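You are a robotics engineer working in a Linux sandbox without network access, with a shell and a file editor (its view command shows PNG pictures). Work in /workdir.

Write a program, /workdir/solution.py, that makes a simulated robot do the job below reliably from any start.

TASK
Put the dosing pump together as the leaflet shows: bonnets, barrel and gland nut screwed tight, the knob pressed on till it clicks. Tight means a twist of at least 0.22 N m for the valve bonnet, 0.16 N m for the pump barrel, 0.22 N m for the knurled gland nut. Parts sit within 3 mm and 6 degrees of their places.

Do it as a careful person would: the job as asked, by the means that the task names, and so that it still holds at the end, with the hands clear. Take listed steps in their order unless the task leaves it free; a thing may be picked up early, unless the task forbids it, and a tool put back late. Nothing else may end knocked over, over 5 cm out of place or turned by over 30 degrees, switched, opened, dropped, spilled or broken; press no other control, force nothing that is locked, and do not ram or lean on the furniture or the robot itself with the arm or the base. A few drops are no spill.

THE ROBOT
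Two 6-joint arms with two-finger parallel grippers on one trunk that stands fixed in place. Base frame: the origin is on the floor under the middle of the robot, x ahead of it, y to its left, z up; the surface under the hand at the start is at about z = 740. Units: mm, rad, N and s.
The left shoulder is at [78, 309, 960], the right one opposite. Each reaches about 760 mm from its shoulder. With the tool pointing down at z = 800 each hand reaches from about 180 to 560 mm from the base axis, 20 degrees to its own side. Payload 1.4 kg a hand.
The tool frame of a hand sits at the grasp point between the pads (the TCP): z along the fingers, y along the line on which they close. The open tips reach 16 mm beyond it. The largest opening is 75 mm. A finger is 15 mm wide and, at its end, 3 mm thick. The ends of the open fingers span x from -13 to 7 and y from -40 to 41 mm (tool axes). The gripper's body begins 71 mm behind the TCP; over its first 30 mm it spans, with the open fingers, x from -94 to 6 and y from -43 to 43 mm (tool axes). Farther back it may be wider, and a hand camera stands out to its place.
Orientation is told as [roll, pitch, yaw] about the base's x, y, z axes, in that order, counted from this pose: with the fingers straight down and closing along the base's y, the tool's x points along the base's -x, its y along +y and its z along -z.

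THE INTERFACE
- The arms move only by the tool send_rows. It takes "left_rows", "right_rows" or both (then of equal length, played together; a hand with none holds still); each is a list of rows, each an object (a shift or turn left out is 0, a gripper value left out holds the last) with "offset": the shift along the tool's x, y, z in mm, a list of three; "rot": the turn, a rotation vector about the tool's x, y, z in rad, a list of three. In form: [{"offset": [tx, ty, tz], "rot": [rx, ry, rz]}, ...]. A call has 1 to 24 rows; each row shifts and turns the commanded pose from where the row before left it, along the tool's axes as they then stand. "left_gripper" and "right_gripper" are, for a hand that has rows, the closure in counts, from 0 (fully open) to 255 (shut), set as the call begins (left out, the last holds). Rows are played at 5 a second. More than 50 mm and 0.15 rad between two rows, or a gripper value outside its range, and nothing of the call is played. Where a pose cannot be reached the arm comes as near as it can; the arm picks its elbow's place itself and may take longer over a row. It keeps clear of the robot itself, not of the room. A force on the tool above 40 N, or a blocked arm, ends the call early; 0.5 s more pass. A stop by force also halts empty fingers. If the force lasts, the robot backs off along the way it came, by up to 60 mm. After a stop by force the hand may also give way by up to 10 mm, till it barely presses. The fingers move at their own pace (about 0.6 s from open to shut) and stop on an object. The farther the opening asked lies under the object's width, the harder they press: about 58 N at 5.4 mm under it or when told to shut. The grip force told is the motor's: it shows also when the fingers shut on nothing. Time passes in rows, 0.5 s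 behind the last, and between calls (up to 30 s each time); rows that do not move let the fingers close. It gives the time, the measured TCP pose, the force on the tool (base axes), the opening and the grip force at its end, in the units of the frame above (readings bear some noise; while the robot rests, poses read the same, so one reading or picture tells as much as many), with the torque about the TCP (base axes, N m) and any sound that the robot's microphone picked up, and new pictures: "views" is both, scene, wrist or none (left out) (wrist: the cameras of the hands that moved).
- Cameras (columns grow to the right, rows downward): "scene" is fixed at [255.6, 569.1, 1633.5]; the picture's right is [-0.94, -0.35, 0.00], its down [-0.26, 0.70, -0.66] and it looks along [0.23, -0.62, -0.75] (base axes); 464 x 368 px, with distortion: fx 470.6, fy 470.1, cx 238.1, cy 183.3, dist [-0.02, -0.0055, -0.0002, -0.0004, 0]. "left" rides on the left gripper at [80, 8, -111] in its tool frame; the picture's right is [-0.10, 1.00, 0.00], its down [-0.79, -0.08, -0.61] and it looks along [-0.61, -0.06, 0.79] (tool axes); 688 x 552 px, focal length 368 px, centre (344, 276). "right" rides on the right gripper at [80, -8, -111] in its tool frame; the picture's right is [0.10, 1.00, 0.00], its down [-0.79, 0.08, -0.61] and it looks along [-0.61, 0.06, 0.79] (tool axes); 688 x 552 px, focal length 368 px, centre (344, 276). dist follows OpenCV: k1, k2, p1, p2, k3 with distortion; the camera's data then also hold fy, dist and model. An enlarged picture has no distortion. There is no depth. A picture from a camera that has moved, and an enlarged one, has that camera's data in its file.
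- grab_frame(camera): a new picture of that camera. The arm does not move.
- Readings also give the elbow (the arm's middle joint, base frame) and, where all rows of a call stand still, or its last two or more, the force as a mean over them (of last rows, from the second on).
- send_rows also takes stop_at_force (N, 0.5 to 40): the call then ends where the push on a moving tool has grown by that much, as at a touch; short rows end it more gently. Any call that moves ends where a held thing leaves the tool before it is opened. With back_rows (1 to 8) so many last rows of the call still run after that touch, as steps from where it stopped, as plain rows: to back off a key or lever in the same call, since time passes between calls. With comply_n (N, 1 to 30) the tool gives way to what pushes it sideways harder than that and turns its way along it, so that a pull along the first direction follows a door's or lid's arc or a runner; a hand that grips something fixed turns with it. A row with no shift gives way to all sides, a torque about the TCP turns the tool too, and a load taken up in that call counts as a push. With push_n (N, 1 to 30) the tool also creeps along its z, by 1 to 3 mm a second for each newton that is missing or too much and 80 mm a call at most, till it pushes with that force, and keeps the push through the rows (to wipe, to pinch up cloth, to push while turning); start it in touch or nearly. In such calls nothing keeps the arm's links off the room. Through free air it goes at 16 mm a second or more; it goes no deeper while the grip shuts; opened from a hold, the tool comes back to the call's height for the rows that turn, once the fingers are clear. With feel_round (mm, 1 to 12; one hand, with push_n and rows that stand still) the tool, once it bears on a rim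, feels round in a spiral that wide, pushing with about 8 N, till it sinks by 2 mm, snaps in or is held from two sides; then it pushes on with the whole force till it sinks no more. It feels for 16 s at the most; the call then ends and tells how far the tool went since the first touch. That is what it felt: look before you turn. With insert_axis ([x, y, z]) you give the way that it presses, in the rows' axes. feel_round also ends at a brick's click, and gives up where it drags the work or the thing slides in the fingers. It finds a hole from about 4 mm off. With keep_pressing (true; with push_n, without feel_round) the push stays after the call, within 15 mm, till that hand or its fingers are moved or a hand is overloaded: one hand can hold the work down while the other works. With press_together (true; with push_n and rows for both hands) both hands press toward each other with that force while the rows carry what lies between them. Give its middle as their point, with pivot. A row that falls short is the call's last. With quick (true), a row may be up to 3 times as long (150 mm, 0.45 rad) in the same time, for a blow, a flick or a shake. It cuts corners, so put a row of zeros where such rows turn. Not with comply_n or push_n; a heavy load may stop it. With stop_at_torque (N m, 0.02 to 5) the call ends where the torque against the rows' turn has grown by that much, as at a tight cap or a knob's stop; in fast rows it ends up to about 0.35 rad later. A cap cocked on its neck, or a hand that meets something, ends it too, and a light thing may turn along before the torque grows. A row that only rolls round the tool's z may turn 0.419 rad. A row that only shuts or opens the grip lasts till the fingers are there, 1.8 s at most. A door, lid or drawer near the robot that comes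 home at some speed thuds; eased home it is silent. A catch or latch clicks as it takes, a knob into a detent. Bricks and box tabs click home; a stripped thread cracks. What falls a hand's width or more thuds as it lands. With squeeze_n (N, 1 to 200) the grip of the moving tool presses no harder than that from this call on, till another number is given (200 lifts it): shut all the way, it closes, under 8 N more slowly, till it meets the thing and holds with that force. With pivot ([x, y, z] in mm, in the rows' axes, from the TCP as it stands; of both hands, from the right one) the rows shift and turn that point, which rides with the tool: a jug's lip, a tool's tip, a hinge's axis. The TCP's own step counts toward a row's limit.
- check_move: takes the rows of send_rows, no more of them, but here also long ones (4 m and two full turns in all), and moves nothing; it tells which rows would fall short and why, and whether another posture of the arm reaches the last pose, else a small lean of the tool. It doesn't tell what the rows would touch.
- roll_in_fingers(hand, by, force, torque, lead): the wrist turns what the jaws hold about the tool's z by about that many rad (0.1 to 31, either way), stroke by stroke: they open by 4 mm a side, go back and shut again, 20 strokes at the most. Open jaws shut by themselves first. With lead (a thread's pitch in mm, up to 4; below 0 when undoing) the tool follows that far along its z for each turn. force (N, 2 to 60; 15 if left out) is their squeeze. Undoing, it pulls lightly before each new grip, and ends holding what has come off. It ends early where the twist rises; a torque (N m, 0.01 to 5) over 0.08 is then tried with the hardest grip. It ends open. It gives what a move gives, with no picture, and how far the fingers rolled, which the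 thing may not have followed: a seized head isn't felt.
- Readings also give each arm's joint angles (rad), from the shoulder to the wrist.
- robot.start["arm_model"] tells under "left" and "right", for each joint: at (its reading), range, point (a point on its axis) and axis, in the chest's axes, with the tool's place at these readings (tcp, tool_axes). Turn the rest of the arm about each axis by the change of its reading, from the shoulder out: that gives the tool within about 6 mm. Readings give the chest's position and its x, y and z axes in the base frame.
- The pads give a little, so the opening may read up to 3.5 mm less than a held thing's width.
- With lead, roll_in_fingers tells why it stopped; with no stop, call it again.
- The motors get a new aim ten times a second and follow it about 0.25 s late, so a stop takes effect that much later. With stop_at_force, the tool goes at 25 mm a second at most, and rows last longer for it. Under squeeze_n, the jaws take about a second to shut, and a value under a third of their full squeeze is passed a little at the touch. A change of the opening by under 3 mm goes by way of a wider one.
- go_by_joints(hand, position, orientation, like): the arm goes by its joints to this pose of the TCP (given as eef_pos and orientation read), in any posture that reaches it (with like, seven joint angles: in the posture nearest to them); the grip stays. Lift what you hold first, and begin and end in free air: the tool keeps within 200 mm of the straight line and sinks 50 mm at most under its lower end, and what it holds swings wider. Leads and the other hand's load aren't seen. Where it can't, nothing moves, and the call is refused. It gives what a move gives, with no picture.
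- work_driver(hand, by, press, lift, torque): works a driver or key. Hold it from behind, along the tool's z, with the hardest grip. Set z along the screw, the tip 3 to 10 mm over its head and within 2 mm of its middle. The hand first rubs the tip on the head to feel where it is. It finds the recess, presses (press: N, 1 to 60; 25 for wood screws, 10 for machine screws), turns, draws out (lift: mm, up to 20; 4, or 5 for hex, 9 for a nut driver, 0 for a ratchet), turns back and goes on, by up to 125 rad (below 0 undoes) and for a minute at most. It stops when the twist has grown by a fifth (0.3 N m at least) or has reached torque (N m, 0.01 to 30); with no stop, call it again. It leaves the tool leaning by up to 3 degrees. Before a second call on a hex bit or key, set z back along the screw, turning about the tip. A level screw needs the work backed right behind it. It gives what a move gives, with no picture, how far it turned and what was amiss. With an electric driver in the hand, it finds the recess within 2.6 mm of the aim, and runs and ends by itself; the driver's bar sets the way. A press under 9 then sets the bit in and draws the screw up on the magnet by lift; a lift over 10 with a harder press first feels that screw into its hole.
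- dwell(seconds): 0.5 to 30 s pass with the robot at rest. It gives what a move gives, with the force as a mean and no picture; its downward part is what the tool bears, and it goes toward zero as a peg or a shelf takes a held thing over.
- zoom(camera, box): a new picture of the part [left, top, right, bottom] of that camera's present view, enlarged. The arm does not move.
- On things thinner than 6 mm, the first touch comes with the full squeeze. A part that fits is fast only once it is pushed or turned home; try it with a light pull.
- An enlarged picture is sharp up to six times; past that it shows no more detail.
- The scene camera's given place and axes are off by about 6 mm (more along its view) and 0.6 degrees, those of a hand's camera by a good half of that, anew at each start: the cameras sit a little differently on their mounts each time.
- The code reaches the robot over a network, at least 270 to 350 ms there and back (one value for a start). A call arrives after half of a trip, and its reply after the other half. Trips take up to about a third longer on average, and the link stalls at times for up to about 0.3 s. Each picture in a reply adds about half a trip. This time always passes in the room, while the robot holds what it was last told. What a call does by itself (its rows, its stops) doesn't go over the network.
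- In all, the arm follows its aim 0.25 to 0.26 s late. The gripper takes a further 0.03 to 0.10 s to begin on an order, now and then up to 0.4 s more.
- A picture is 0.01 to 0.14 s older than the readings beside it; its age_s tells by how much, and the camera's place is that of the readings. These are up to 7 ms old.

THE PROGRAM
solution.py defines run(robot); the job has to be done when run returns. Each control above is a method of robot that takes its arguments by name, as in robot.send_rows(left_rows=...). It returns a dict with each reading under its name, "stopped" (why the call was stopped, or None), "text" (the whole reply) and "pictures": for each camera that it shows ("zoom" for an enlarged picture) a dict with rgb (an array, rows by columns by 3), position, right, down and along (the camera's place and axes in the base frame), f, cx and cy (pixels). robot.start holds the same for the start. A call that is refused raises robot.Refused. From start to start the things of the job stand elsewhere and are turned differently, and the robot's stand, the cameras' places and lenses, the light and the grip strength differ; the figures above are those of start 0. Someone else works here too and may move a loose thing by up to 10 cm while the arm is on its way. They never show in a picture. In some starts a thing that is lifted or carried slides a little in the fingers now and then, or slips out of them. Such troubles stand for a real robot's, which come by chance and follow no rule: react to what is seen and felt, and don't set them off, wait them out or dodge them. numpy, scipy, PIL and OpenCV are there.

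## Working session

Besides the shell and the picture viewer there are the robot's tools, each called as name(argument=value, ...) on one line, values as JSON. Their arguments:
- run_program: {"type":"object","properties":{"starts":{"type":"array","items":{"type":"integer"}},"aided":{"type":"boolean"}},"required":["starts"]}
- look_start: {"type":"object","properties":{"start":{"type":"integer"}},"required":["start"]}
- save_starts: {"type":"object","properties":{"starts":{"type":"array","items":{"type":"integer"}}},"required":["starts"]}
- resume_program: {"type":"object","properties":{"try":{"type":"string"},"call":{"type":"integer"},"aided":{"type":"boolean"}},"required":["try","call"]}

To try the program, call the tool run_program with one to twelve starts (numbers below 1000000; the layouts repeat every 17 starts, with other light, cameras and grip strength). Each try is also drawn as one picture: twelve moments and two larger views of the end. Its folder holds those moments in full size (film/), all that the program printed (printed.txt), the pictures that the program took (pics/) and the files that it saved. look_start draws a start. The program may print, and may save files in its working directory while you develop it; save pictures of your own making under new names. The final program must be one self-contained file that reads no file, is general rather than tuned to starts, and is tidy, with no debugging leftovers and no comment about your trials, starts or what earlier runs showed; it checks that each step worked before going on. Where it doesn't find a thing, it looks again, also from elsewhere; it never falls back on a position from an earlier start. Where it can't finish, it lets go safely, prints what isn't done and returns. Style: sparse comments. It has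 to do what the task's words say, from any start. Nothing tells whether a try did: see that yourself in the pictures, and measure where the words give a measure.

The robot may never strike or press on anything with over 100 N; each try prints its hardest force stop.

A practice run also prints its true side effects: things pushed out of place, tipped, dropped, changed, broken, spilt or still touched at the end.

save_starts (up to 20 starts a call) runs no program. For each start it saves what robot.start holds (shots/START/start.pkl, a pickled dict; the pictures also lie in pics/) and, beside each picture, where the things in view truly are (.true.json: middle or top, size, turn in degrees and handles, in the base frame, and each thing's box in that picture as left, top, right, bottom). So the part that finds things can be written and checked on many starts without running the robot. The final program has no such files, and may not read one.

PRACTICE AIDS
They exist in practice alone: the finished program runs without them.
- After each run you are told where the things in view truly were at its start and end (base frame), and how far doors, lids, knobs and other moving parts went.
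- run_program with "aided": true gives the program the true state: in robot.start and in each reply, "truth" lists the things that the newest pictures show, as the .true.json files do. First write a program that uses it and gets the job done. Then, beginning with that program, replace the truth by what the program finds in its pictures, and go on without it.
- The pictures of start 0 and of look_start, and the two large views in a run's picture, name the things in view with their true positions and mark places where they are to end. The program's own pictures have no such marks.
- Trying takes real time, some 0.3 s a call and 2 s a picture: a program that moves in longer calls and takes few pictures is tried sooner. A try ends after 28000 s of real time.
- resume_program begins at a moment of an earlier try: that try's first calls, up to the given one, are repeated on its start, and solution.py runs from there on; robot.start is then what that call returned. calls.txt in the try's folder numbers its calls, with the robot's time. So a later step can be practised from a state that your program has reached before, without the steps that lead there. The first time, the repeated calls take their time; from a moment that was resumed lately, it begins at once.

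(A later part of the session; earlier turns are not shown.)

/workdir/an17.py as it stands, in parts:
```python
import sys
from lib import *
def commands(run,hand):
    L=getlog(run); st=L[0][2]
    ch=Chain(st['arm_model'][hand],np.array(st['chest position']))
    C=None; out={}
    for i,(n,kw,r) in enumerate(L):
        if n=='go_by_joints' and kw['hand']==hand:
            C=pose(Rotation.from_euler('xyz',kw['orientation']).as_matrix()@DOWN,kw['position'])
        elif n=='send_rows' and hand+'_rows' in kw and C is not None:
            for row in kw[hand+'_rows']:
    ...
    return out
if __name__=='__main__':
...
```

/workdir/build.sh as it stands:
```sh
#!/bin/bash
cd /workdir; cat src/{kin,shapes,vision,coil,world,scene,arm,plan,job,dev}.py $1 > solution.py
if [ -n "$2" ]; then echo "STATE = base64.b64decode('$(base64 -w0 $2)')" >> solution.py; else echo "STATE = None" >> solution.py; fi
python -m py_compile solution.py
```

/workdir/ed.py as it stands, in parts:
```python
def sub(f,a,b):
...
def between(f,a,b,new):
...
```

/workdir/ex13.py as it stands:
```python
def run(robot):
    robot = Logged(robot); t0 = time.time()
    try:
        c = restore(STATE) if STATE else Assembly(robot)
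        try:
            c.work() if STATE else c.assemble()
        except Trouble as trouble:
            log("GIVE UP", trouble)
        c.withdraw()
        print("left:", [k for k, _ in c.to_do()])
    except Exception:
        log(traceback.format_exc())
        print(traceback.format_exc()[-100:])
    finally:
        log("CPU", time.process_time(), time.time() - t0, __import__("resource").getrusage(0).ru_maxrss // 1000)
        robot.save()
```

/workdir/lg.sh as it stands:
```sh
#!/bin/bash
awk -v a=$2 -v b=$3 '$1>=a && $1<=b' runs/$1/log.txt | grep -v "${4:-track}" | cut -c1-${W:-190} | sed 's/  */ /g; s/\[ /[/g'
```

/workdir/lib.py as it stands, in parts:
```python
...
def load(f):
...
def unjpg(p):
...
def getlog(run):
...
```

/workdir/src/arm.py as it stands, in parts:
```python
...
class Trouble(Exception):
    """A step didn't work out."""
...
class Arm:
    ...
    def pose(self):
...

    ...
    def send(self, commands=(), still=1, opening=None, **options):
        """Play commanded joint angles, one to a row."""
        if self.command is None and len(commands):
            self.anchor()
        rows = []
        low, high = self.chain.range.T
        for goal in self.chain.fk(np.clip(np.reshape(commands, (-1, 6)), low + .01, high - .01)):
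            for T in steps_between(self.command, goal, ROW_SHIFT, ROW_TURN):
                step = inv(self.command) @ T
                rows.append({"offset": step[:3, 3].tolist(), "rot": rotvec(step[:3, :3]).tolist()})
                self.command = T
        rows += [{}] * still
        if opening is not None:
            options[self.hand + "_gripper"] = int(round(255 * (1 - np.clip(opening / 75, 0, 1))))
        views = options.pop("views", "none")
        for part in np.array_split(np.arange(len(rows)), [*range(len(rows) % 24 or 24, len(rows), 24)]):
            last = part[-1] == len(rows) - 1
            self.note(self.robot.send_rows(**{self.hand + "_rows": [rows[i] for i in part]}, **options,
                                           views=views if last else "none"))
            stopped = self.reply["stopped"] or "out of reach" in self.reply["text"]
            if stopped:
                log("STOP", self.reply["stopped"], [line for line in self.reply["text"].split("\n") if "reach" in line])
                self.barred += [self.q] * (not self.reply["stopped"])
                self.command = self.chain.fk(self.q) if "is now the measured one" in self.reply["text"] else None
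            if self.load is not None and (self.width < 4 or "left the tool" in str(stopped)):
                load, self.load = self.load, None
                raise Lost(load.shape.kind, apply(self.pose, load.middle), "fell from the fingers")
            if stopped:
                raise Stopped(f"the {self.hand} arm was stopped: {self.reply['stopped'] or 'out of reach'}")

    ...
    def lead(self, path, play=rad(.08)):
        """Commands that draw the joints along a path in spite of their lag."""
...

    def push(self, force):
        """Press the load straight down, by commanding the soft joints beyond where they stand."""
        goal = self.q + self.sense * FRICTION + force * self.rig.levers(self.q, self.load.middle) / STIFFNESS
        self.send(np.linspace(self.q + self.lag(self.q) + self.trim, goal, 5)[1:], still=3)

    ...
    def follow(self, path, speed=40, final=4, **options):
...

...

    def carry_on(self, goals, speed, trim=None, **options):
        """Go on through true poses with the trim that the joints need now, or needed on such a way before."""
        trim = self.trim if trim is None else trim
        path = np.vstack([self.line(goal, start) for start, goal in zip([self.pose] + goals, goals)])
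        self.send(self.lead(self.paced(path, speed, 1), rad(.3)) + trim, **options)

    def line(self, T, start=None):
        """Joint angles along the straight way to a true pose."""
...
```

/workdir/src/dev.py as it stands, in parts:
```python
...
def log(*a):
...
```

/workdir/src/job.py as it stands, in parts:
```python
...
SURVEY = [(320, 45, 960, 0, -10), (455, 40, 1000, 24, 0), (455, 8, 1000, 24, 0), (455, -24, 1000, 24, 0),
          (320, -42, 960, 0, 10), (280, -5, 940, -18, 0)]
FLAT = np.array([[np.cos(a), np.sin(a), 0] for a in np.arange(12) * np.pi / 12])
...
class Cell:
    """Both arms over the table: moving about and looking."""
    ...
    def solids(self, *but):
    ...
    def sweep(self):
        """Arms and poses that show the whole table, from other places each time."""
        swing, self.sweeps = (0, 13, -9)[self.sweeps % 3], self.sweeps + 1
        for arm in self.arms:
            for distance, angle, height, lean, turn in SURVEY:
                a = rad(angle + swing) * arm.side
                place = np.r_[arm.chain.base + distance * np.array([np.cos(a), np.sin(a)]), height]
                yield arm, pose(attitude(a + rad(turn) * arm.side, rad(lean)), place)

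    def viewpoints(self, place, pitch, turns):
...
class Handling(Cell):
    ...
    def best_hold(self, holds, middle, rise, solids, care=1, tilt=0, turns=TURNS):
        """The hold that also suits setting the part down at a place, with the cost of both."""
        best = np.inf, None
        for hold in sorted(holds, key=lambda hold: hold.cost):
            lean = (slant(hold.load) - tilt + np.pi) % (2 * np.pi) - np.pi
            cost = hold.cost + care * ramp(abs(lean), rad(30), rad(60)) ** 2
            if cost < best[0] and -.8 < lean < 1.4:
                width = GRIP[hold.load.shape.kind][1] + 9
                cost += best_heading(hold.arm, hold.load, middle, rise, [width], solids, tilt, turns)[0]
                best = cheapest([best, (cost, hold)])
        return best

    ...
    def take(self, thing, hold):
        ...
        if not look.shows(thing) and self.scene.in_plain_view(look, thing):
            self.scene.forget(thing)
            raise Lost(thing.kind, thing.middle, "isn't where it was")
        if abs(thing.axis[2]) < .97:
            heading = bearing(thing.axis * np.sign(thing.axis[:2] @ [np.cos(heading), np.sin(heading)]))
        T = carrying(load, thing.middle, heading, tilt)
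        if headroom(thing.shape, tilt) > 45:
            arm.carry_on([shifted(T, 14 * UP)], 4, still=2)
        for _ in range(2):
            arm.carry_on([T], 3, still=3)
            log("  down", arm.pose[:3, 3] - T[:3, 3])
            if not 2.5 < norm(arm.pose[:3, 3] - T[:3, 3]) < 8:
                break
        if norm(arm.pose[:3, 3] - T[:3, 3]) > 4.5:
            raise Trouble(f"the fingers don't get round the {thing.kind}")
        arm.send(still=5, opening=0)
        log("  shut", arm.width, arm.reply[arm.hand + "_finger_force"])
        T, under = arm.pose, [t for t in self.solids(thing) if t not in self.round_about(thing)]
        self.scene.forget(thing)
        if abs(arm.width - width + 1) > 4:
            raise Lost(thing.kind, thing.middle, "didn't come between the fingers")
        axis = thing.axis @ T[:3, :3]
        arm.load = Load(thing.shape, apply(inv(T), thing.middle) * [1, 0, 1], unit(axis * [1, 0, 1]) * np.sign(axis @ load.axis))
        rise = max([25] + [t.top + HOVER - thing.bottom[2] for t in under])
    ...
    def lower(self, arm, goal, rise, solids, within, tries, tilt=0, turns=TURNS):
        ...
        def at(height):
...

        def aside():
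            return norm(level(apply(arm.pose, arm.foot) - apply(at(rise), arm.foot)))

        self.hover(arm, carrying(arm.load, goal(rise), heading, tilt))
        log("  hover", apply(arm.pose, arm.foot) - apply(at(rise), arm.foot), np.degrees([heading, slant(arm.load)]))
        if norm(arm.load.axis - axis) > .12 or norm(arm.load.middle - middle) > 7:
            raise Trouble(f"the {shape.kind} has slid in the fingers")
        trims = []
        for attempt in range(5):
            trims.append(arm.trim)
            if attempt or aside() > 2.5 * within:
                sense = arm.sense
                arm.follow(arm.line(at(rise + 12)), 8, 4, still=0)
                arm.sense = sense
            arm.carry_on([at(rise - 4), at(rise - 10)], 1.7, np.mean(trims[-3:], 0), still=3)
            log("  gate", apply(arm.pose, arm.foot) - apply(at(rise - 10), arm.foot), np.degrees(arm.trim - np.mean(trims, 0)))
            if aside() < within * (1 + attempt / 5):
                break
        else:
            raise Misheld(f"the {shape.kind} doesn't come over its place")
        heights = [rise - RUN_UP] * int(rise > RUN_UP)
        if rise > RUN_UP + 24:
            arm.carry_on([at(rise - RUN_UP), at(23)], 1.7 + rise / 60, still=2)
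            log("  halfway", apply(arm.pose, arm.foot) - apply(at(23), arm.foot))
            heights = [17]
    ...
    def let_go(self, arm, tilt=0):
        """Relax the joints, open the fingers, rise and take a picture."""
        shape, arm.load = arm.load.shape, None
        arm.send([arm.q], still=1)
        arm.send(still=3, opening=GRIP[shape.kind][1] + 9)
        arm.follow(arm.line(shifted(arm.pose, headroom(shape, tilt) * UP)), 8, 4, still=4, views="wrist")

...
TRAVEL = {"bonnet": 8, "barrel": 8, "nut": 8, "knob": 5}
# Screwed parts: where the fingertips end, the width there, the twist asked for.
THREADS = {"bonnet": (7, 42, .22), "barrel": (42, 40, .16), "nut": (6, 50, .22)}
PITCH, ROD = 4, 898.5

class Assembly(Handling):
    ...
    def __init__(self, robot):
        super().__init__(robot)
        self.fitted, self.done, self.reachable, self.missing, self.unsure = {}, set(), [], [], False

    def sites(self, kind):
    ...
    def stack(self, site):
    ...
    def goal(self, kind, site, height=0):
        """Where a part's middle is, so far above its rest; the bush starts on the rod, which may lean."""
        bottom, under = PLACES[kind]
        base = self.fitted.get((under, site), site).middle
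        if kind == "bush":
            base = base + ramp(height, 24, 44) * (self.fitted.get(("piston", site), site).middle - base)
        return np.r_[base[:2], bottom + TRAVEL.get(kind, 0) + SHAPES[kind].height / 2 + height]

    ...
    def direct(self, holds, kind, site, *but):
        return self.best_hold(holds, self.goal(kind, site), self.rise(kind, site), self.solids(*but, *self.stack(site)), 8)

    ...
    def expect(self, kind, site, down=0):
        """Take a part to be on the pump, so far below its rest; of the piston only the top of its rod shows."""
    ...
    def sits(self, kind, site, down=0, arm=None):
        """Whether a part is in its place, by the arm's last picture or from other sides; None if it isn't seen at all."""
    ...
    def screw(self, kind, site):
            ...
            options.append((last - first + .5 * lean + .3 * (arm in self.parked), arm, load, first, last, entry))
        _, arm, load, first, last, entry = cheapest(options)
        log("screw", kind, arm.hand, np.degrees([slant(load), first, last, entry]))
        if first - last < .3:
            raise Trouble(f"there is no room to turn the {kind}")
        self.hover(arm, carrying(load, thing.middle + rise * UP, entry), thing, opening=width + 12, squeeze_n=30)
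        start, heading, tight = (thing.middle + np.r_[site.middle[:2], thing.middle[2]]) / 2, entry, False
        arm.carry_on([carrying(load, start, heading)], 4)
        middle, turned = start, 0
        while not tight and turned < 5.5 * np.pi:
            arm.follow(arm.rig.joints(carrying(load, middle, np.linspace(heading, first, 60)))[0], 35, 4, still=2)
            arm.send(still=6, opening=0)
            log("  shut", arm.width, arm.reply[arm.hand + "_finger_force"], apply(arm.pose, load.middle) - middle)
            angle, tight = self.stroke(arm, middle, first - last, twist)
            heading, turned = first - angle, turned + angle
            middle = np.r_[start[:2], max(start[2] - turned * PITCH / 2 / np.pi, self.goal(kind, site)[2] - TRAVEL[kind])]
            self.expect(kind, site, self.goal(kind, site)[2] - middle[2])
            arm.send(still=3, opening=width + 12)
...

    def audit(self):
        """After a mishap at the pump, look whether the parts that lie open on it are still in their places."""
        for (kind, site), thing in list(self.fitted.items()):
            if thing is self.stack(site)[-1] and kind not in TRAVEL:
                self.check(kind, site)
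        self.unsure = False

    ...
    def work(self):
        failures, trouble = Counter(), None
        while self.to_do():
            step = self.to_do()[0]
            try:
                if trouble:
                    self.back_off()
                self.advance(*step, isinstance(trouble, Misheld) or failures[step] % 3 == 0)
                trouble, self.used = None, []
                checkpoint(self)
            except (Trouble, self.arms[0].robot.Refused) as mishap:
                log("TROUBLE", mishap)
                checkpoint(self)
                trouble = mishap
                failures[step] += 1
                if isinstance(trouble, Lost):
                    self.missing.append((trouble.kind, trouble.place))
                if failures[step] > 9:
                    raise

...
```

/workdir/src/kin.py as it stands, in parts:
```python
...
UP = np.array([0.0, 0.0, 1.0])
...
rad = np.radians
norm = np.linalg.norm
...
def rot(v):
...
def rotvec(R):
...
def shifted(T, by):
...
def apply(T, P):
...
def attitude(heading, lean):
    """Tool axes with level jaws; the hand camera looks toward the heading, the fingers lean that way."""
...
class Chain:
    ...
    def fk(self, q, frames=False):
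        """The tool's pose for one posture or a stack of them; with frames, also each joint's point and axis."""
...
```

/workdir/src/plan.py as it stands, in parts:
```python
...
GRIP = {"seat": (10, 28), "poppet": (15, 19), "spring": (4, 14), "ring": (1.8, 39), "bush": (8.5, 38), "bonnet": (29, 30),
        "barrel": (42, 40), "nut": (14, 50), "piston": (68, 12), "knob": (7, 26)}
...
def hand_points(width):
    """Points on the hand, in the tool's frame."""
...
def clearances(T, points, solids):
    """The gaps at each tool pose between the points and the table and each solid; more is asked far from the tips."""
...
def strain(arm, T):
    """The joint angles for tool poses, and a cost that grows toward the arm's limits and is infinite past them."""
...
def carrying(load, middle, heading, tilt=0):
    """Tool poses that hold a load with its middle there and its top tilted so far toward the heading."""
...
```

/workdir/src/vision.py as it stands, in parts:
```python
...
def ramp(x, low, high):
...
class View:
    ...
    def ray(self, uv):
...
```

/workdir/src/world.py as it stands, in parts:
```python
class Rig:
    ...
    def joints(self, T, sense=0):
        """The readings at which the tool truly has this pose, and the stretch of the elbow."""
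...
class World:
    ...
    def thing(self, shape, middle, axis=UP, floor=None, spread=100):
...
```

```bash
cd /workdir && export OMP_NUM_THREADS=1; W=200 ./lg.sh 027_start0 160 176 "track"; python an17.py 027_start0 right 160 176;  python - <<'E'
import pickle
L=pickle.load(open('runs/027_start0/log.pkl','rb'))
for i in (171,172):
    n,kw,r=L[i]
    print(i,n,{k:(v if 'rows' not in k else (len(v),v[0])) for k,v in kw.items() })
    print("\n".join(l for l in r['text'].split("\n") if not l.startswith(("left_","chest")))[:1500])
E
```

```text
160 turn [41.75 40.25] [-0.31 -1.75 1.2 ] [-1.2, 0.6, 1.7] [-0.12, -0.03, 0.02]
161 turn [42.75 40.3 ] [-0.08 -1.53 1.11] [-2.3, 0.8, 1.7] [-0.13, -0.1, 0.13]
162 turn [43.75 40.47] [-0.3 -1.82 1.12] [-1.4, 0.5, 1.8] [-0.13, -0.03, 0.24]
163 turn [44.75 40.64] [-0.85 -2.19 1.04] [-2.9, -0.4, -0.1] [-0.07, -0.02, 0.29]
164 turn [45.75 41.56] [-0.36 -1.6 0.95] [-3.0, 0.0, 0.3] [0.04, 0.1, 0.32]
165 turn [46.75 42.69] [-0.29 -1.34 1.28] [-3.2, 1.4, -0.3] [-0.09, -0.03, 0.32]
166 turn [47.75 43.91] [0.27 -1.69 1.29] [-2.6, 0.2, 1.3] [0.04, 0.12, 0.33]
167 STOP stopped in row 6 (left hand): the torque grew by the amount asked; the commanded pose is now the measured one []
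167 turn [135.75 59.74] [-0.25 -0.79 1.67] [-0.5, 0.7, 0.5] [0.0, 0.0, -0.12]
168 turn [61.24 59.18] [1.37 -1.25 1.38] [3.8, -0.9, 3.3] [-0.02, 0.1, 0.19]
169 turn [62.24 59.28] [1.13 -1.2 1.3 ] [-1.0, 1.0, 1.5] [-0.17, 0.0, 0.25]
170 turn [63.24 59.4 ] [0.72 -1.42 1.21] [-1.1, 1.3, 1.5] [-0.22, -0.08, 0.35]
171 turn [64.24 59.55] [0.41 -1.34 1.14] [-5.3, 1.6, 0.0] [-0.31, -0.11, 0.47]
172 STOP None ["left hand out of reach, approached as far as the arm can: row 1 (row 1: the arm can't take that pose from this posture; short by 0.0 mm and 0.07 rad)"]
172 TROUBLE the left arm was stopped: out of reach
172 CHECKPOINT
160 [ 187.1 -570.4  993.9] [-3.4 -3.1 -3.1] [ 0.9 -0.2 -0.5  0.7  0.1  0.3] [-64.   9.  91.  73.  93.  -3.] [1.3, 0.7, 0.3] 23.2 
161 [ 187.1 -570.4  993.9] [-3.4 -3.1 -3.1] [ 0.9 -0.2 -0.5  0.7  0.1  0.3] [-64.   9.  91.  73.  93.  -3.] [0.4, 0.7, 0.7] 23.2 
162 [ 187.1 -570.4  993.9] [-3.4 -3.1 -3.1] [ 0.9 -0.2 -0.5  0.7  0.1  0.3] [-64.   9.  91.  73.  93.  -3.] [0.1, -0.2, 0.5] 23.2 
163 [ 187.1 -570.4  993.9] [-3.4 -3.1 -3.1] [ 0.9 -0.2 -0.5  0.7  0.1  0.3] [-64.   9.  91.  73.  93.  -3.] [-0.1, 0.0, 0.8] 23.2 
164 [ 187.1 -570.4  993.9] [-3.4 -3.1 -3.1] [ 0.9 -0.2 -0.5  0.7  0.1  0.3] [-64.   9.  91.  73.  93.  -3.] [-0.3, 0.5, -0.1] 23.2 
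165 [ 187.1 -570.4  993.9] [-3.4 -3.1 -3.1] [ 0.9 -0.2 -0.5  0.7  0.1  0.3] [-64.   9.  91.  73.  93.  -3.] [-0.1, 0.0, 0.2] 23.2 
166 [ 187.1 -570.4  993.9] [-3.4 -3.1 -3.1] [ 0.9 -0.2 -0.5  0.7  0.1  0.3] [-64.   9.  91.  73.  93.  -3.] [0.2, 0.2, 0.7] 23.2 
167 [ 187.1 -570.4  993.9] [-3.4 -3.1 -3.1] [ 0.9 -0.2 -0.5  0.7  0.1  0.3] [-64.   9.  91.  73.  93.  -3.] [0.2, 0.9, 0.8] 23.2 stopped in row 6 (le
168 [ 187.1 -570.4  993.9] [-3.4 -3.1 -3.1] [ 0.9 -0.2 -0.5  0.7  0.1  0.3] [-64.   9.  91.  73.  93.  -3.] [0.2, 0.4, 0.4] 23.2 
169 [ 187.1 -570.4  993.9] [-3.4 -3.1 -3.1] [ 0.9 -0.2 -0.5  0.7  0.1  0.3] [-64.   9.  91.  73.  93.  -3.] [0.4, 0.0, 0.7] 23.2 
170 [ 187.1 -570.4  993.9] [-3.4 -3.1 -3.1] [ 0.9 -0.2 -0.5  0.7  0.1  0.3] [-64.   9.  91.  73.  93.  -3.] [-0.3, -0.1, -0.6] 23.2 
171 [ 187.1 -570.4  993.9] [-3.4 -3.1 -3.1] [ 0.9 -0.2 -0.5  0.7  0.1  0.3] [-64.   9.  91.  73.  93.  -3.] [-0.7, 0.1, -0.4] 23.2 
172 [ 187.1 -570.4  993.9] [-3.4 -3.1 -3.1] [ 0.9 -0.2 -0.5  0.7  0.1  0.3] [-64.   9.  91.  73.  93.  -3.] [-1.1, 0.1, -0.4] 23.2 
173 [ 187.1 -570.4  993.9] [-3.4 -3.1 -3.1] [ 0.9 -0.2 -0.5  0.7  0.1  0.3] [-64.   9.  91.  73.  93.  -3.] [0.4, 0.0, 0.0] 23.2 
174 [ 187.1 -570.4  993.9] [-3.4 -3.1 -3.1] [ 0.9 -0.2 -0.5  0.7  0.1  0.3] [-64.   9.  91.  73.  93.  -3.] [0.1, 0.3, 0.4] 23.2 
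175 [ 187.1 -570.4  993.9] [-3.4 -3.1 -3.1] [ 0.9 -0.2 -0.5  0.7  0.1  0.3] [-64.   9.  91.  73.  93.  -3.] [-0.4, 0.4, -0.5] 23.2 
176 [ 187.1 -570.4  993.9] [-3.4 -3.1 -3.1] [ 0.9 -0.2 -0.5  0.7  0.1  0.3] [-64.   9.  91.  73.  93.  -3.] [-0.3, -0.3, 0.7] 23.2 
171 send_rows {'left_rows': (3, {'offset': [0.1747642677780732, 0.22945942157281252, -0.01968253887935134], 'rot': [0.0007012879277439888, 0.0006602795982879785, 0.017465494181218975]}), 'views': 'none'}
t: 705.9
right_eef_pos: [183.7, -573.5, 990.8]
right_orientation: [-0.054, -0.115, -1.061]
right_ft_force: [-0.7, 0.1, -0.4]
right_mean force: [-0.09, 0.0, -0.01]
right_wrist_torque: [0.02, 0.02, -0.02]
right_gripper_width: 23.2
right_finger_force: 0.0
right_joint angles: [-1.112, 0.166, 0.0, 1.59, 1.269, 1.62, -0.051]
right_elbow: [88.1, -358.1, 1220.5]
left joints allow a turn about the tool's z of: [2.967, -1.047]
172 send_rows {'left_rows': (3, {}), 'left_gripper': 71, 'views': 'none'}
t: 707.6
left hand out of reach, approached as far as the arm can: row 1 (row 1: the arm can't take that pose from this posture; short by 0.0 mm and 0.07 rad)
right_eef_pos: [183.7, -573.5, 990.8]
right_orientation: [-0.054, -0.115, -1.061]
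right_ft_force: [-1.1, 0.1, -0.4]
right_mean force: [0.23, 0.05, -0.03]
right_wrist_torque: [0.01, -0.02, 0.01]
right_gripper_width: 23.2
right_finger_force: 0.1
right_joint angles: [-1.112, 0.166, 0.0, 1.59, 1.269, 1.62, -0.051]
right_elbow: [88.1, -358.1, 1220.5]
left joints allow a turn about the tool's z of: [3.142, -1.047]
```

```bash
cd /workdir && export OMP_NUM_THREADS=1; cat sv.py | head -50; cat pv.py; W=160 ./lg.sh 027_start6 0 60 "track"; python - <<'E'
import pickle
L=pickle.load(open('runs/027_start6/log.pkl','rb'))
print([(i,list(r['pictures'])) for i,(n,kw,r) in enumerate(L[:37]) if r['pictures']])
print([(t['name'],t['centre']) for t in L[0][2]['truth'] if 'spring' in t['name']])
E
```

```text
import os; os.environ['MODS']='kin shapes vision coil world scene arm'
from lib import *
NAME={'valve seat':'seat','poppet':'poppet','valve spring':'spring','seal ring':'ring','piston':'piston','guide bush':'bush','valve bonnet':'bonnet','pump barrel':'barrel','knurled gland nut':'nut','rod knob':'knob'}
class Fake:
    def __init__(s,L):
        s.start=L[0][2]
        for p in s.start['pictures'].values(): unjpg(p)
def truths(L):
    T={}
    for n,kw,e in L:
        for t in e.get('truth',[]):
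            if t['name'] in NAME: T[tuple(t['centre'])]=NAME[t['name']]
    return T
def replay(run,verbose=False):
    L=getlog(run); rb=Fake(L); sc=Scene(); arms={h:Arm(rb,sc,h) for h in('left','right')}; looks=[]
    for i,(n,kw,e) in enumerate(L):
        for h,a in arms.items():
            if n=='send_rows' and h+'_rows' in kw:
                q0=a.q; a.note(e); a.sense=np.sign(a.q-q0)
                if h in e['pictures']:
                    if a.rig.finger_mount is a.rig.told_mount:
                        rb.zoom=lambda **k:{'pictures':{'zoom':unjpg(L[i+1][2]['pictures']['zoom'])}}
                        a.find_fingers()
                    lk=a.develop(unjpg(e['pictures'][h])); looks+=[lk]*int(not(run.endswith('16') and h=='left' and e['t']>40))
    sc.make_sense(looks)
    return L,sc,arms,looks
if __name__=='__main__':
  for s in sys.argv[1:]:
    t=time.time(); L,sc,arms,looks=replay(f'010_start{s}'); T=truths(L); print('start',s,'%.0fs'%(time.time()-t),len(sc.things))
    D={th:min([th.middle-np.array(c) for c,k in T.items() if k==th.kind] or [th.middle],key=norm) for th in sc.things}
    m=np.median([d for th,d in D.items() if th.floor==TABLE],0)
    print('; '.join('%s %.0f n%d %.2f'%(th.kind,norm(d-m) if th.floor==TABLE else norm((th.middle-sc.things[0].middle)[:2])*10,sum(t_ is th for lk in looks for t_,sg in lk.sights),th.evidence) for th,d in D.items()),[round(t.middle[2]-t.rest,1) for t in sc.things[:3]])
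    sp=np.array([c for c,k in T.items() if k=='spring'])+m
    print(''.join('*' if norm(sp-p,axis=1).min()<16 else '.' for p in sc.glints(looks)), sc.leaflet is not None,(inv(sc.pump)@sc.tray)[:2,3])
from lib import *
L=getlog(sys.argv[1]); cols=int(sys.argv[2]); w=int(sys.argv[3]); ims=[]
crop=eval(os.environ.get('CROP','None'))
for i in map(int,sys.argv[4:]):
    for c,p in L[i][2]['pictures'].items():
        im=unjpg(p)['rgb']
        if crop and c!='zoom': im=im[crop[1]:crop[3],crop[0]:crop[2]]
        ims.append(cv2.putText(cv2.resize(im,(w,w*4//5),interpolation=cv2.INTER_AREA if im.shape[1]>w else cv2.INTER_CUBIC),str(i),(2,14),0,.5,(255,255,0)))
sheet(ims,'v/a.png',cols)
20 spring? [289.43 49.44 752. ] 0.75 [292.39 47.62 737.78] [-0.16 0.17 0.97]
22 spring? [579. 453.82 752. ] 0.15 [631.89 459.57 696.56] [-0.72 0.7 -0.01]
24 spring? [285.37 166.6 752. ] 0.23 [284.54 168.04 765.09] [-0.03 -0. 1. ]
26 spring? [325.77 206.25 752. ] 0.22 [323.85 206.82 764.99] [-0.06 -0.01 1. ]
28 spring? [551.69 425.38 752. ] 0.08 [572.67 429.14 740.58] [0.6 0.76 0.24]
30 spring? [282.9 247.75 752. ] 0.00 [285.54 245.15 718.87] [0.13 0.12 0.98]
32 spring? [353.83 43. 752. ] 0.21 [346.8 60.18 752.82] [0.75 0.66 0.02]
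34 spring? [570.87 444.51 752. ] 0.15 [620.41 458.15 713.24] [-0.72 0.69 -0.01]
37 spring? [451.5 -296.77 752. ] 0.13 [446.94 -296.15 757.66] [0.77 0.63 0.11]
37 [('boss', [439.0, 24.0, 789.0]), ('port', [384.0, 79.0, 788.0]), ('port', [494.0, -32.0, 788.0]), ('knob', [476.0, -172.0, 751.0]), ('bush', [495.0, 143.0, 7
37 CHECKPOINT
37 SEARCH spring None
40 spring? [714.86 -532.64 752. ] 0.17 [748.66 -555.63 724.84] [0.75 0.66 -0.07]
42 spring? [729.7 -522.61 752. ] 0.20 [746.04 -526.05 743.63] [0.59 0.8 0.1 ]
45 spring? [706.4 -550.18 752. ] 0.21 [690.95 -547.74 760.16] [0.35 0.93 0.07]
48 spring? [717.77 -176.69 752. ] 0.14 [716.23 -166.12 764.11] [0.26 0.95 0.2 ]
53 spring? [474.76 34.11 752. ] 0.16 [475.83 40.61 749.06] [0.75 0.65 -0.1 ]
58 spring? [506.56 -88.35 752. ] 0.05 [509.88 -88.83 729.83] [0.63 0.77 0.04]
60 spring? [732.23 -517.51 752. ] 0.19 [754.39 -533.45 733.57] [0.74 0.67 -0.06]
[(0, ['scene', 'right', 'left']), (4, ['right']), (5, ['zoom']), (6, ['right']), (7, ['right']), (8, ['right']), (9, ['right']), (10, ['right']), (12, ['left']), (13, ['zoom']), (14, ['left']), (15, ['left']), (16, ['left']), (17, ['left']), (18, ['left']), (19, ['left']), (20, ['zoom']), (21, ['left']), (22, ['zoom']), (23, ['left']), (24, ['zoom']), (25, ['left']), (26, ['zoom']), (27, ['left']), (28, ['zoom']), (29, ['left']), (30, ['zoom']), (31, ['left']), (32, ['zoom']), (33, ['left']), (34, ['zoom']), (36, ['right'])]
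[('valve spring', [301.0, 52.0, 748.0]), ('valve spring', [192.0, 320.0, 748.0])]
```

```bash
cd /workdir && export OMP_NUM_THREADS=1; python pv.py 027_start6 2 688 17 18
```

```text
(no output)
```

View /workdir/v/a.png

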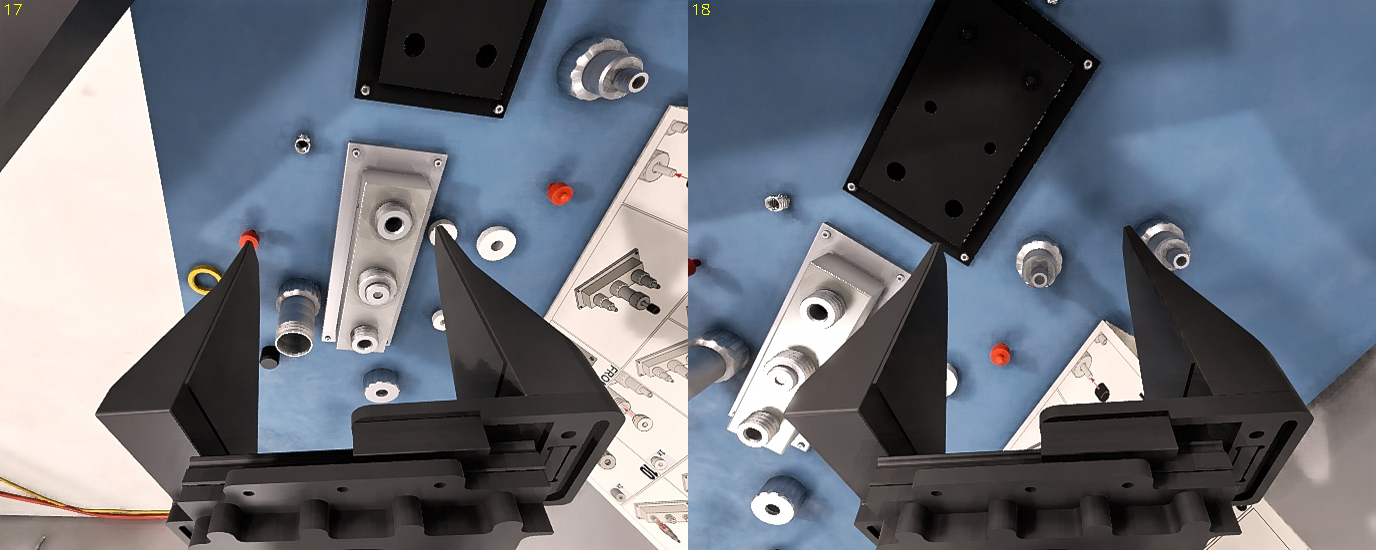

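```bash
cd /workdir && export OMP_NUM_THREADS=1; sed -n 1,30p t11.py; cat > t14.py <<'E'
import os; os.environ['MODS']='kin shapes vision coil world scene arm plan job'
from lib import *
class Fake:
    def __init__(s,L):
        s.start=L[0][2]
        for p in s.start['pictures'].values(): unjpg(p)
L=getlog('027_start6'); c=Cell(Fake(L)); arm=c.arms[1]
for d,h,lean in product((240,260,280,300),(900,920,940,960),(-18,-24,-30,-36)):
    a=rad(-5); T=pose(attitude(a,rad(lean)),np.r_[arm.chain.base+d*np.array([np.cos(a),np.sin(a)]),h])
    q,cost=strain(arm,T); C=T@arm.rig.mount; ray=C[:3,:3]@[0,-276/368,1]; p=C[:3,3]+ray*(748-C[2,3])/ray[2]
    if np.isfinite(cost) and p[0]<175: print(d,h,lean,'cost %.1f'%cost,np.degrees(q).round(),p.round(),C[:3,3].round())
E
python t14.py
```

```text
import os; os.environ['MODS']='kin shapes vision coil world scene arm plan job dev'
from lib import *
import lib
def log(*a): print(*a)
lib.log=log
class R: start={'pictures':{}}; Refused=Exception
lib.Logged(R)
lib.__dict__['__name__']='lib'
def cell(run):
    f=sorted(glob.glob(f'runs/{run}/state_*.pkl'),key=lambda s:int(s.split('_')[-1][:-4]))[0]
    c=lib.restore(open(f,'rb').read())
    c.__dict__.update(fitted={},done=set(),used=[],sweeps=1,missing=[],unsure=False); c.scene.mat=None
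    for a in c.arms: a.clicked=False; a.barred=[]
    return c
def chainplan(c,kind,p,tilt,head):
    sc=c.scene; old=sc.loose(kind)[0]; sc.forget(old); sh=SHAPES[kind]; site=c.sites(kind)[0]
    axis=UP if tilt==0 else np.array([np.sin(tilt)*np.cos(head),np.sin(tilt)*np.sin(head),np.cos(tilt)]); mid=np.r_[p,TABLE+sh.rest(tilt)]
    c.fitted={}; out=[]; t0=time.time()
    for k in PLACES:
        if k==kind: break
        for s in c.sites(k): c.expect(k,s)
    for _ in range(4):
        th=Thing(World(),sh,mid,axis,None,1); H=list(c.holds(th,c.round_about(th))); cost,hold=c.direct(H,kind,site,th)
        way=c.relay(th,H,site) if cost>3 else (np.inf,)
        if np.isfinite(cost) and cost<way[0]+2: out.append('direct %.1f slant %d'%(cost,np.degrees(slant(hold.load)))); break
        if np.isinf(way[0]): out.append('FAIL %d'%len(H)); break
        _,hold,mid,tilt,turns=way; out.append('relay %.1f slant %d tilt %d'%(way[0],np.degrees(slant(hold.load)),np.degrees(tilt)))
        axis=UP if abs(tilt)<.6 else rot((bearing(mid[:2]-hold.arm.chain.base)+turns[0])*UP)@[np.sin(tilt),0,np.cos(tilt)]
        if axis is UP: mid=np.r_[mid[:2],TABLE+sh.height/2]
    for t in c.fitted.values(): sc.forget(t)
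240 900 -18 cost 0.0 [  5.  22. 102.  74.  90.   0.] [172. 297. 748.] [ 257.  290. 1030.]
240 900 -24 cost 0.0 [ 5. 27. 97. 79. 90.  0.] [151. 299. 748.] [ 271.  289. 1034.]
240 900 -30 cost 1.2 [ 5. 33. 92. 85. 90.  0.] [127. 301. 748.] [ 285.  288. 1036.]
240 920 -18 cost 0.0 [ 5. 21. 99. 78. 90.  0.] [166. 297. 748.] [ 257.  290. 1050.]
240 920 -24 cost 0.8 [ 5. 26. 94. 83. 90.  0.] [143. 300. 748.] [ 271.  289. 1054.]
240 940 -18 cost 0.5 [ 5. 20. 96. 82. 90.  0.] [160. 298. 748.] [ 257.  290. 1070.]
260 900 -24 cost 0.3 [ 5. 32. 90. 81. 90.  0.] [171. 297. 748.] [ 291.  287. 1034.]
260 920 -24 cost 1.6 [ 5. 30. 88. 85. 90.  0.] [162. 298. 748.] [ 291.  287. 1054.]
```

```bash
cd /workdir && export OMP_NUM_THREADS=1; cp -r src bak/src_ctx7; cat ed.py; cat > e1.py <<'E'
from ed import *
sub('job','(320, -42, 960, 0, 10), (280, -5, 940, -18, 0)]','(320, -42, 960, 0, 10), (240, -5, 910, -25, 0)]')
sub('job','''                yield arm, pose(attitude(a + rad(turn) * arm.side, rad(lean)), place)
''','''                T = pose(attitude(a + rad(turn) * arm.side, rad(lean)), place)
                if clearances(T, hand_points(75), self.solids()).min() > 15:
                    yield arm, T
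''')
between('job','''        for _ in range(2):
            arm.carry_on([T], 3, still=3)''','''        arm.send(still=5, opening=0)''','''        for attempt, trim in enumerate(arm.approaches(shifted(T, 18 * UP))):
            arm.carry_on([T], 3, trim, still=3)
            off = norm(arm.pose[:3, 3] - T[:3, 3])
            log("  down", arm.pose[:3, 3] - T[:3, 3])
            if off < 3 + .6 * attempt or off > 9:
                break
        if off > 5.5:
            raise Trouble(f"the fingers don't get round the {thing.kind}")
''')
between('job','''        trims = []
        for attempt in range(5):''','''            if aside() < within * (1''','''        for attempt, trim in enumerate(arm.approaches(at(rise + 12), aside() > 2.5 * within)):
            arm.carry_on([at(rise - 4), at(rise - 10)], 1.7, trim, still=3)
            log("  gate", apply(arm.pose, arm.foot) - apply(at(rise - 10), arm.foot), np.degrees(arm.trim - trim))
''')
sub('arm','''    def carry_on(self''','''    def approaches(self, above, afresh=False):
        """Trims for tries at one way down; before each new try the hand rises, so that the joints lag as they did."""
        trims = []
        for _ in range(5):
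            trims.append(self.trim)
            if afresh or len(trims) > 1:
                sense = self.sense
                self.follow(self.line(above), 8, 4, still=0)
                self.sense = sense
            yield np.mean(trims[-3:], 0)

    def carry_on(self''')
sub('job','care * ramp(abs(lean), rad(30), rad(60)) ** 2','care * ramp(abs(lean), rad(28), rad(48)) ** 2')
sub('job','*self.stack(site)), 8)','*self.stack(site)), 6)')
sub('job','failures[step] % 3 == 0','failures[step] % 2 == 0')
sub('job','''        """Where a part's middle is, so far above its rest; the bush starts on the rod, which may lean."""''','''        """Where a part's middle is, so far above its rest; the bush and the nut start on the rod, which may lean."""''')
sub('job','''        if kind == "bush":
            base = base + ramp(height, 24, 44) * (self''','''        if kind in OVER_THE_ROD:
            base = base + ramp(height, *OVER_THE_ROD[kind]) * (self''')
sub('job','''PITCH, ROD = 4, 898.5''','''# The heights above their rest between which these parts go over from the barrel's axis to the rod's.
OVER_THE_ROD = {"bush": (24, 44), "nut": (13, 25)}
PITCH, ROD = 4, 898.5''')
sub('job','THREADS = {"bonnet": (7, 42, .22), "barrel": (42, 40, .16), "nut": (6, 50, .22)}','THREADS = {"bonnet": (8, 42, .22), "barrel": (42, 40, .16), "nut": (8, 50, .22)}')
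sub('arm','''            stopped = self.reply["stopped"] or "out of reach" in self.reply["text"]
            if stopped:
                log("STOP", self.reply["stopped"], [line for line in self.reply["text"].split("\\n") if "reach" in line])
                self.barred += [self.q] * (not self.reply["stopped"])
                self.command = self.chain.fk(self.q) if "is now the measured one" in self.reply["text"] else None
''','''            stopped, short = self.reply["stopped"], "out of reach" in self.reply["text"]
            if stopped or short:
                log("STOP", self.reply["stopped"], [line for line in self.reply["text"].split("\\n") if "reach" in line])
                self.command = self.chain.fk(self.q) if "is now the measured one" in self.reply["text"] else None
            if short and len(commands) and not stopped:
                stopped = "out of reach"
                self.barred.append(self.q)
''')
sub('arm','''was stopped: {self.reply['stopped'] or 'out of reach'}")''','''was stopped: {stopped}")''')
sub('arm','''    def push(self, force):''','''    def release(self, opening):
        """Relax the joints and open the fingers."""
        self.load = None
        with suppress(Stopped):
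            self.send([self.q], still=1)
        self.send(still=3, opening=opening)

    def push(self, force):''')
between('job','''        """Relax the joints, open the fingers, rise and take a picture."""''','''        arm.follow(arm.line(shifted(arm.pose, headroom''','''        """Open the fingers, rise and take a picture."""
        shape = arm.load.shape
        arm.release(GRIP[shape.kind][1] + 9)
''')
between('job','''        middle, turned = start, 0
        while not tight''','''    def audit(self):''','''        middle, before = start, self.turned[kind, site]
        while not tight and self.turned[kind, site] - before < 5.5 * np.pi:
            arm.follow(arm.rig.joints(carrying(load, middle, np.linspace(heading, first, 60)))[0], 35, 4, still=2)
            arm.send(still=6, opening=0)
            log("  shut", arm.width, arm.reply[arm.hand + "_finger_force"], apply(arm.pose, load.middle) - middle)
            angle, tight = self.stroke(arm, middle, first - last, twist, SNUG - self.turned[kind, site])
            gripped, heading = arm.width > width - 5, first - angle
            self.turned[kind, site] += angle * gripped
            sunk = (self.turned[kind, site] - before) * PITCH / 2 / np.pi
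            middle = np.r_[start[:2], max(start[2] - sunk, self.goal(kind, site)[2] - TRAVEL[kind])]
            self.expect(kind, site, self.goal(kind, site)[2] - middle[2])
            arm.release(width + 12)
            if not gripped:
                raise Trouble(f"the fingers came off the {kind}")
        arm.follow(arm.rig.joints(carrying(load, middle, np.linspace(heading, entry, 60)))[0], 35, 4, still=0)
        arm.follow(arm.line(carrying(load, middle + rise * UP, entry)), 8, 4, still=4, views="wrist")
        arm.command = None
        log("  screwed", np.degrees(self.turned[kind, site]), tight)
        home = self.sits(kind, site, TRAVEL[kind], arm) or self.turned[kind, site] > SNUG
        if not (tight and home):
            raise Trouble(f"the {kind} doesn't come tight in its place")

    def stroke(self, arm, middle, angle, twist, free):
        """Swing the shut hand clockwise round a part, in short steps beyond `free`; gives how far, and whether it is tight."""
        start, width, aim, came = arm.pose, arm.width, 0, 0

        def swing(angles, **options):
            R = rot(np.multiply.outer(-angles, UP))
            sink = np.multiply.outer(1.5 + angles * PITCH / 2 / np.pi, UP)
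            T = pose(R @ start[:3, :3], middle + R @ (start[:3, 3] - middle) - sink)
            with suppress(Stopped):
                arm.send(arm.lead(arm.rig.joints(T)[0]), **options)
            came = angles[-1] - rotvec(arm.pose[:3, :3] @ T[-1, :3, :3].T)[2]
            log("   turn", np.degrees([angles[-1], came]), arm.pose[:3, 3] - T[-1, :3, 3], arm.reply[arm.hand + "_ft_force"], arm.reply[arm.hand + "_wrist_torque"], arm.width)
            return came, arm.reply[arm.hand + "_wrist_torque"][2]

        while aim < angle - .01 and arm.width > width - 4:
            reach = min(np.clip(free - aim, rad(9), rad(88)), angle - aim)
            angles = np.linspace(aim, aim + reach, int(reach / rad(4)) + 2)[1:]
            came, torque = swing(angles, still=0, stop_at_torque=twist + .08)
            aim = angles[-1]
            if arm.reply["stopped"] or torque > twist:
                for aim in came + rad(np.arange(1.5, 7.6)):
                    came, torque = swing(np.array([aim]), still=2)
                    if torque > twist + .17:
                        return came, True
        return came, False

''')
sub('job','PITCH, ROD = 4, 898.5','PITCH, SNUG, ROD = 4, rad(670), 898.5')
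sub('job','''        self.fitted, self.done, self.reachable, self.missing, self.unsure = {}, set(), [], [], False
''','''        self.fitted, self.turned, self.done = {}, Counter(), set()
        self.reachable, self.missing, self.unsure = [], [], False
''')
E
python e1.py && ./build.sh ex13.py && grep -h "screwed" runs/02[17]*/log.txt | awk '{print $3}' | sort -n | tr '\n' ' '
```

```text
def sub(f,a,b):
    f='/workdir/src/%s.py'%f; s=open(f).read(); assert s.count(a)==1,(f,a,s.count(a)); open(f,'w').write(s.replace(a,b))
def between(f,a,b,new):
    f='/workdir/src/%s.py'%f; s=open(f).read(); assert s.count(a)==1,(f,a,s.count(a)); i=s.index(a); j=s.index(b,i+1) if b else len(s); open(f,'w').write(s[:i]+new+s[j:])
1.88 2.63 716.61 718.65 719.23 720.15 723.78 723.78 724.70 727.64 727.92 728.03 728.76 729.08 729.89 730.30 731.27 731.53 732.73 732.78 732.82 732.98 733.02 736.29 736.42 736.64 738.33 739.24 739.78 739.96 740.07 743.69 761.94 802.90 915.24 945.58 
```

run_program(starts=[19,21,22,24,27], aided=true)

```text
start 19: the program ran to its end; ended at 1905 s after 516 calls; force stops 0; side effects: none; picture: runs/028_start19/film.png
truly, at the start (base frame, mm): valve seat middle [455.0, 15.0, 748.0], turned -21.0 degrees; poppet middle [454.0, 313.0, 755.0], turned -67.0 degrees; valve spring middle [443.0, 357.0, 748.0], turned 119.0 degrees; valve seat middle [384.0, 88.0, 748.0], turned 180.0 degrees; poppet middle [623.0, 455.0, 755.0], turned -175.0 degrees; valve spring middle [411.0, 162.0, 748.0], turned -177.0 degrees; seal ring middle [418.0, -133.0, 744.0], turned 26.0 degrees; piston middle [664.0, -152.0, 792.0], turned 156.0 degrees; guide bush middle [372.0, -7.0, 748.0], turned 168.0 degrees; valve bonnet middle [444.0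, 217.0, 775.0], turned 164.0 degrees; valve bonnet middle [680.0, 16.0, 775.0], turned -88.0 degrees; pump barrel middle [601.0, -273.0, 780.0], turned 118.0 degrees; knurled gland nut middle [593.0, -157.0, 752.0], turned 26.0 degrees; rod knob middle [439.0, -61.0, 751.0], turned 4.0 degrees
truly, at the end (base frame, mm): piston middle [535.0, 51.0, 854.0], turned -157.0 degrees; guide bush middle [535.0, 51.0, 863.0], turned -175.0 degrees; valve bonnet middle [535.0, 128.0, 818.0], turned 148.0 degrees; valve bonnet middle [535.0, -28.0, 818.0], turned -106.0 degrees; pump barrel middle [535.0, 50.0, 823.0], turned 151.0 degrees; knurled gland nut middle [535.0, 50.0, 863.0], turned 68.0 degrees; rod knob middle [535.0, 51.0, 907.0], turned 30.0 degrees
left: []

start 21: the program ran to its end; ended at 1883 s after 520 calls; force stops 0; side effects: none; picture: runs/028_start21/film.png
truly, at the start (base frame, mm): valve seat middle [587.0, 241.0, 748.0], turned -125.0 degrees; poppet middle [399.0, 437.0, 755.0], turned -154.0 degrees; valve spring middle [424.0, 592.0, 748.0], turned 82.0 degrees; valve seat middle [358.0, 181.0, 748.0], turned 55.0 degrees; poppet middle [620.0, 576.0, 755.0], turned -49.0 degrees; valve spring middle [398.0, 553.0, 748.0], turned 41.0 degrees; seal ring middle [603.0, 48.0, 744.0], turned -168.0 degrees; piston middle [679.0, -21.0, 792.0], turned -167.0 degrees; guide bush middle [438.0, -55.0, 748.0], turned 163.0 degrees; valve bonnet middle [616.0, 367.0, 775.0], turned 90.0 degrees; valve bonnet middle [306.0, 114.0, 775.0], turned 171.0 degrees; pump barrel middle [516.0, 57.0, 780.0], turned 56.0 degrees; knurled gland nut middle [623.0, -118.0, 752.0], turned 122.0 degrees; rod knob middle [324.0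, 347.0, 751.0], turned -46.0 degrees
truly, at the end (base frame, mm): piston middle [484.0, 250.0, 854.0], turned -107.0 degrees; guide bush middle [484.0, 251.0, 863.0], turned -162.0 degrees; valve bonnet middle [485.0, 328.0, 818.0], turned 89.0 degrees; valve bonnet middle [485.0, 172.0, 818.0], turned -177.0 degrees; pump barrel middle [485.0, 250.0, 823.0], turned 77.0 degrees; knurled gland nut middle [485.0, 250.0, 863.0], turned -177.0 degrees; rod knob middle [484.0, 250.0, 907.0], turned -77.0 degrees
left: []

start 22: the program ran to its end; ended at 1649 s after 445 calls; force stops 0; side effects: none; picture: runs/028_start22/film.png
truly, at the start (base frame, mm): valve seat middle [388.0, 175.0, 748.0], turned -176.0 degrees; poppet middle [642.0, 262.0, 755.0], turned 171.0 degrees; valve spring middle [501.0, 495.0, 748.0], turned 136.0 degrees; valve seat middle [353.0, 256.0, 748.0], turned -85.0 degrees; poppet middle [409.0, 104.0, 755.0], turned 44.0 degrees; valve spring middle [619.0, 216.0, 748.0], turned -110.0 degrees; seal ring middle [609.0, 94.0, 744.0], turned -166.0 degrees; piston middle [658.0, -99.0, 792.0], turned -110.0 degrees; guide bush middle [341.0, -132.0, 748.0], turned -4.0 degrees; valve bonnet middle [395.0, 389.0, 775.0], turned -81.0 degrees; valve bonnet middle [400.0, 496.0, 775.0], turned -45.0 degrees; pump barrel middle [607.0, -296.0, 780.0], turned -71.0 degrees; knurled gland nut middle [506.0, -109.0, 752.0], turned -96.0 degrees; rod knob middle [360.0, -61.0, 751.0], turned -131.0 degrees
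truly, at the end (base frame, mm): piston middle [484.0, 100.0, 854.0], turned -55.0 degrees; guide bush middle [485.0, 100.0, 863.0], turned 27.0 degrees; valve bonnet middle [485.0, 22.0, 818.0], turned -137.0 degrees; valve bonnet middle [485.0, 178.0, 818.0], turned -99.0 degrees; pump barrel middle [485.0, 100.0, 823.0], turned -30.0 degrees; knurled gland nut middle [485.0, 100.0, 863.0], turned -86.0 degrees; rod knob middle [484.0, 100.0, 907.0], turned -105.0 degrees
left: []

start 24: the program ran to its end; ended at 2232 s after 611 calls; force stops 2, the hardest at 55 N; side effects: none; picture: runs/028_start24/film.png
truly, at the start (base frame, mm): valve seat middle [673.0, 303.0, 748.0], turned -1.0 degrees; poppet middle [369.0, 159.0, 755.0], turned 132.0 degrees; valve spring middle [311.0, 177.0, 748.0], turned -74.0 degrees; valve seat middle [360.0, 390.0, 748.0], turned -100.0 degrees; poppet middle [336.0, 234.0, 755.0], turned 41.0 degrees; valve spring middle [442.0, 101.0, 756.0], turned 104.0 degrees; seal ring middle [424.0, -260.0, 744.0], turned -2.0 degrees; piston middle [576.0, -212.0, 792.0], turned -90.0 degrees; guide bush middle [549.0, -281.0, 748.0], turned 60.0 degrees; valve bonnet middle [348.0, 458.0, 775.0], turned -20.0 degrees; valve bonnet middle [614.0, 214.0, 775.0], turned -177.0 degrees; pump barrel middle [569.0, -106.0, 780.0], turned 108.0 degrees; knurled gland nut middle [352.0, -67.0, 752.0], turned 132.0 degrees; rod knob middle [614.0, -14.0, 751.0], turned -144.0 degrees
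truly, at the end (base frame, mm): seal ring middle [485.0, 100.0, 798.0], turned -2.0 degrees; piston middle [484.0, 100.0, 854.0], turned -28.0 degrees; guide bush middle [484.0, 100.0, 863.0], turned 129.0 degrees; valve bonnet middle [485.0, 178.0, 818.0], turned -75.0 degrees; valve bonnet middle [485.0, 22.0, 818.0], turned 150.0 degrees; pump barrel middle [485.0, 100.0, 823.0], turned 161.0 degrees; knurled gland nut middle [485.0, 100.0, 863.0], turned 148.0 degrees; rod knob middle [482.0, 99.0, 907.0], turned -128.0 degrees
left: []

start 27: the program ran to its end; ended at 3175 s after 792 calls; force stops 0; side effects: none; picture: runs/028_start27/film.png
truly, at the start (base frame, mm): valve seat middle [325.0, -59.0, 748.0], turned 170.0 degrees; poppet middle [541.0, -82.0, 755.0], turned 12.0 degrees; valve spring middle [587.0, -7.0, 748.0], turned 113.0 degrees; valve seat middle [360.0, -131.0, 748.0], turned -45.0 degrees; poppet middle [395.0, 8.0, 755.0], turned -46.0 degrees; valve spring middle [477.0, 339.0, 748.0], turned 171.0 degrees; seal ring middle [626.0, -205.0, 744.0], turned 143.0 degrees; piston middle [336.0, -373.0, 792.0], turned 168.0 degrees; guide bush middle [570.0, -278.0, 748.0], turned 99.0 degrees; valve bonnet middle [615.0, 124.0, 775.0], turned 120.0 degrees; valve bonnet middle [429.0, -277.0, 775.0], turned 44.0 degrees; pump barrel middle [600.0, -109.0, 780.0], turned 14.0 degrees; knurled gland nut middle [561.0, -447.0, 752.0], turned -111.0 degrees; rod knob middle [355.0, -246.0, 751.0], turned 146.0 degrees
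truly, at the end (base frame, mm): piston middle [484.0, -51.0, 854.0], turned 105.0 degrees; guide bush middle [483.0, -51.0, 870.0], turned 10.0 degrees; valve bonnet middle [485.0, 28.0, 818.0], turned 98.0 degrees; valve bonnet middle [485.0, -128.0, 818.0], turned 55.0 degrees; pump barrel middle [485.0, -50.0, 823.0], turned 15.0 degrees; knurled gland nut middle [485.0, -50.0, 870.0], turned 179.0 degrees; rod knob middle [355.0, -246.0, 751.0], turned 146.0 degrees
left: ['nut', 'knob']
```

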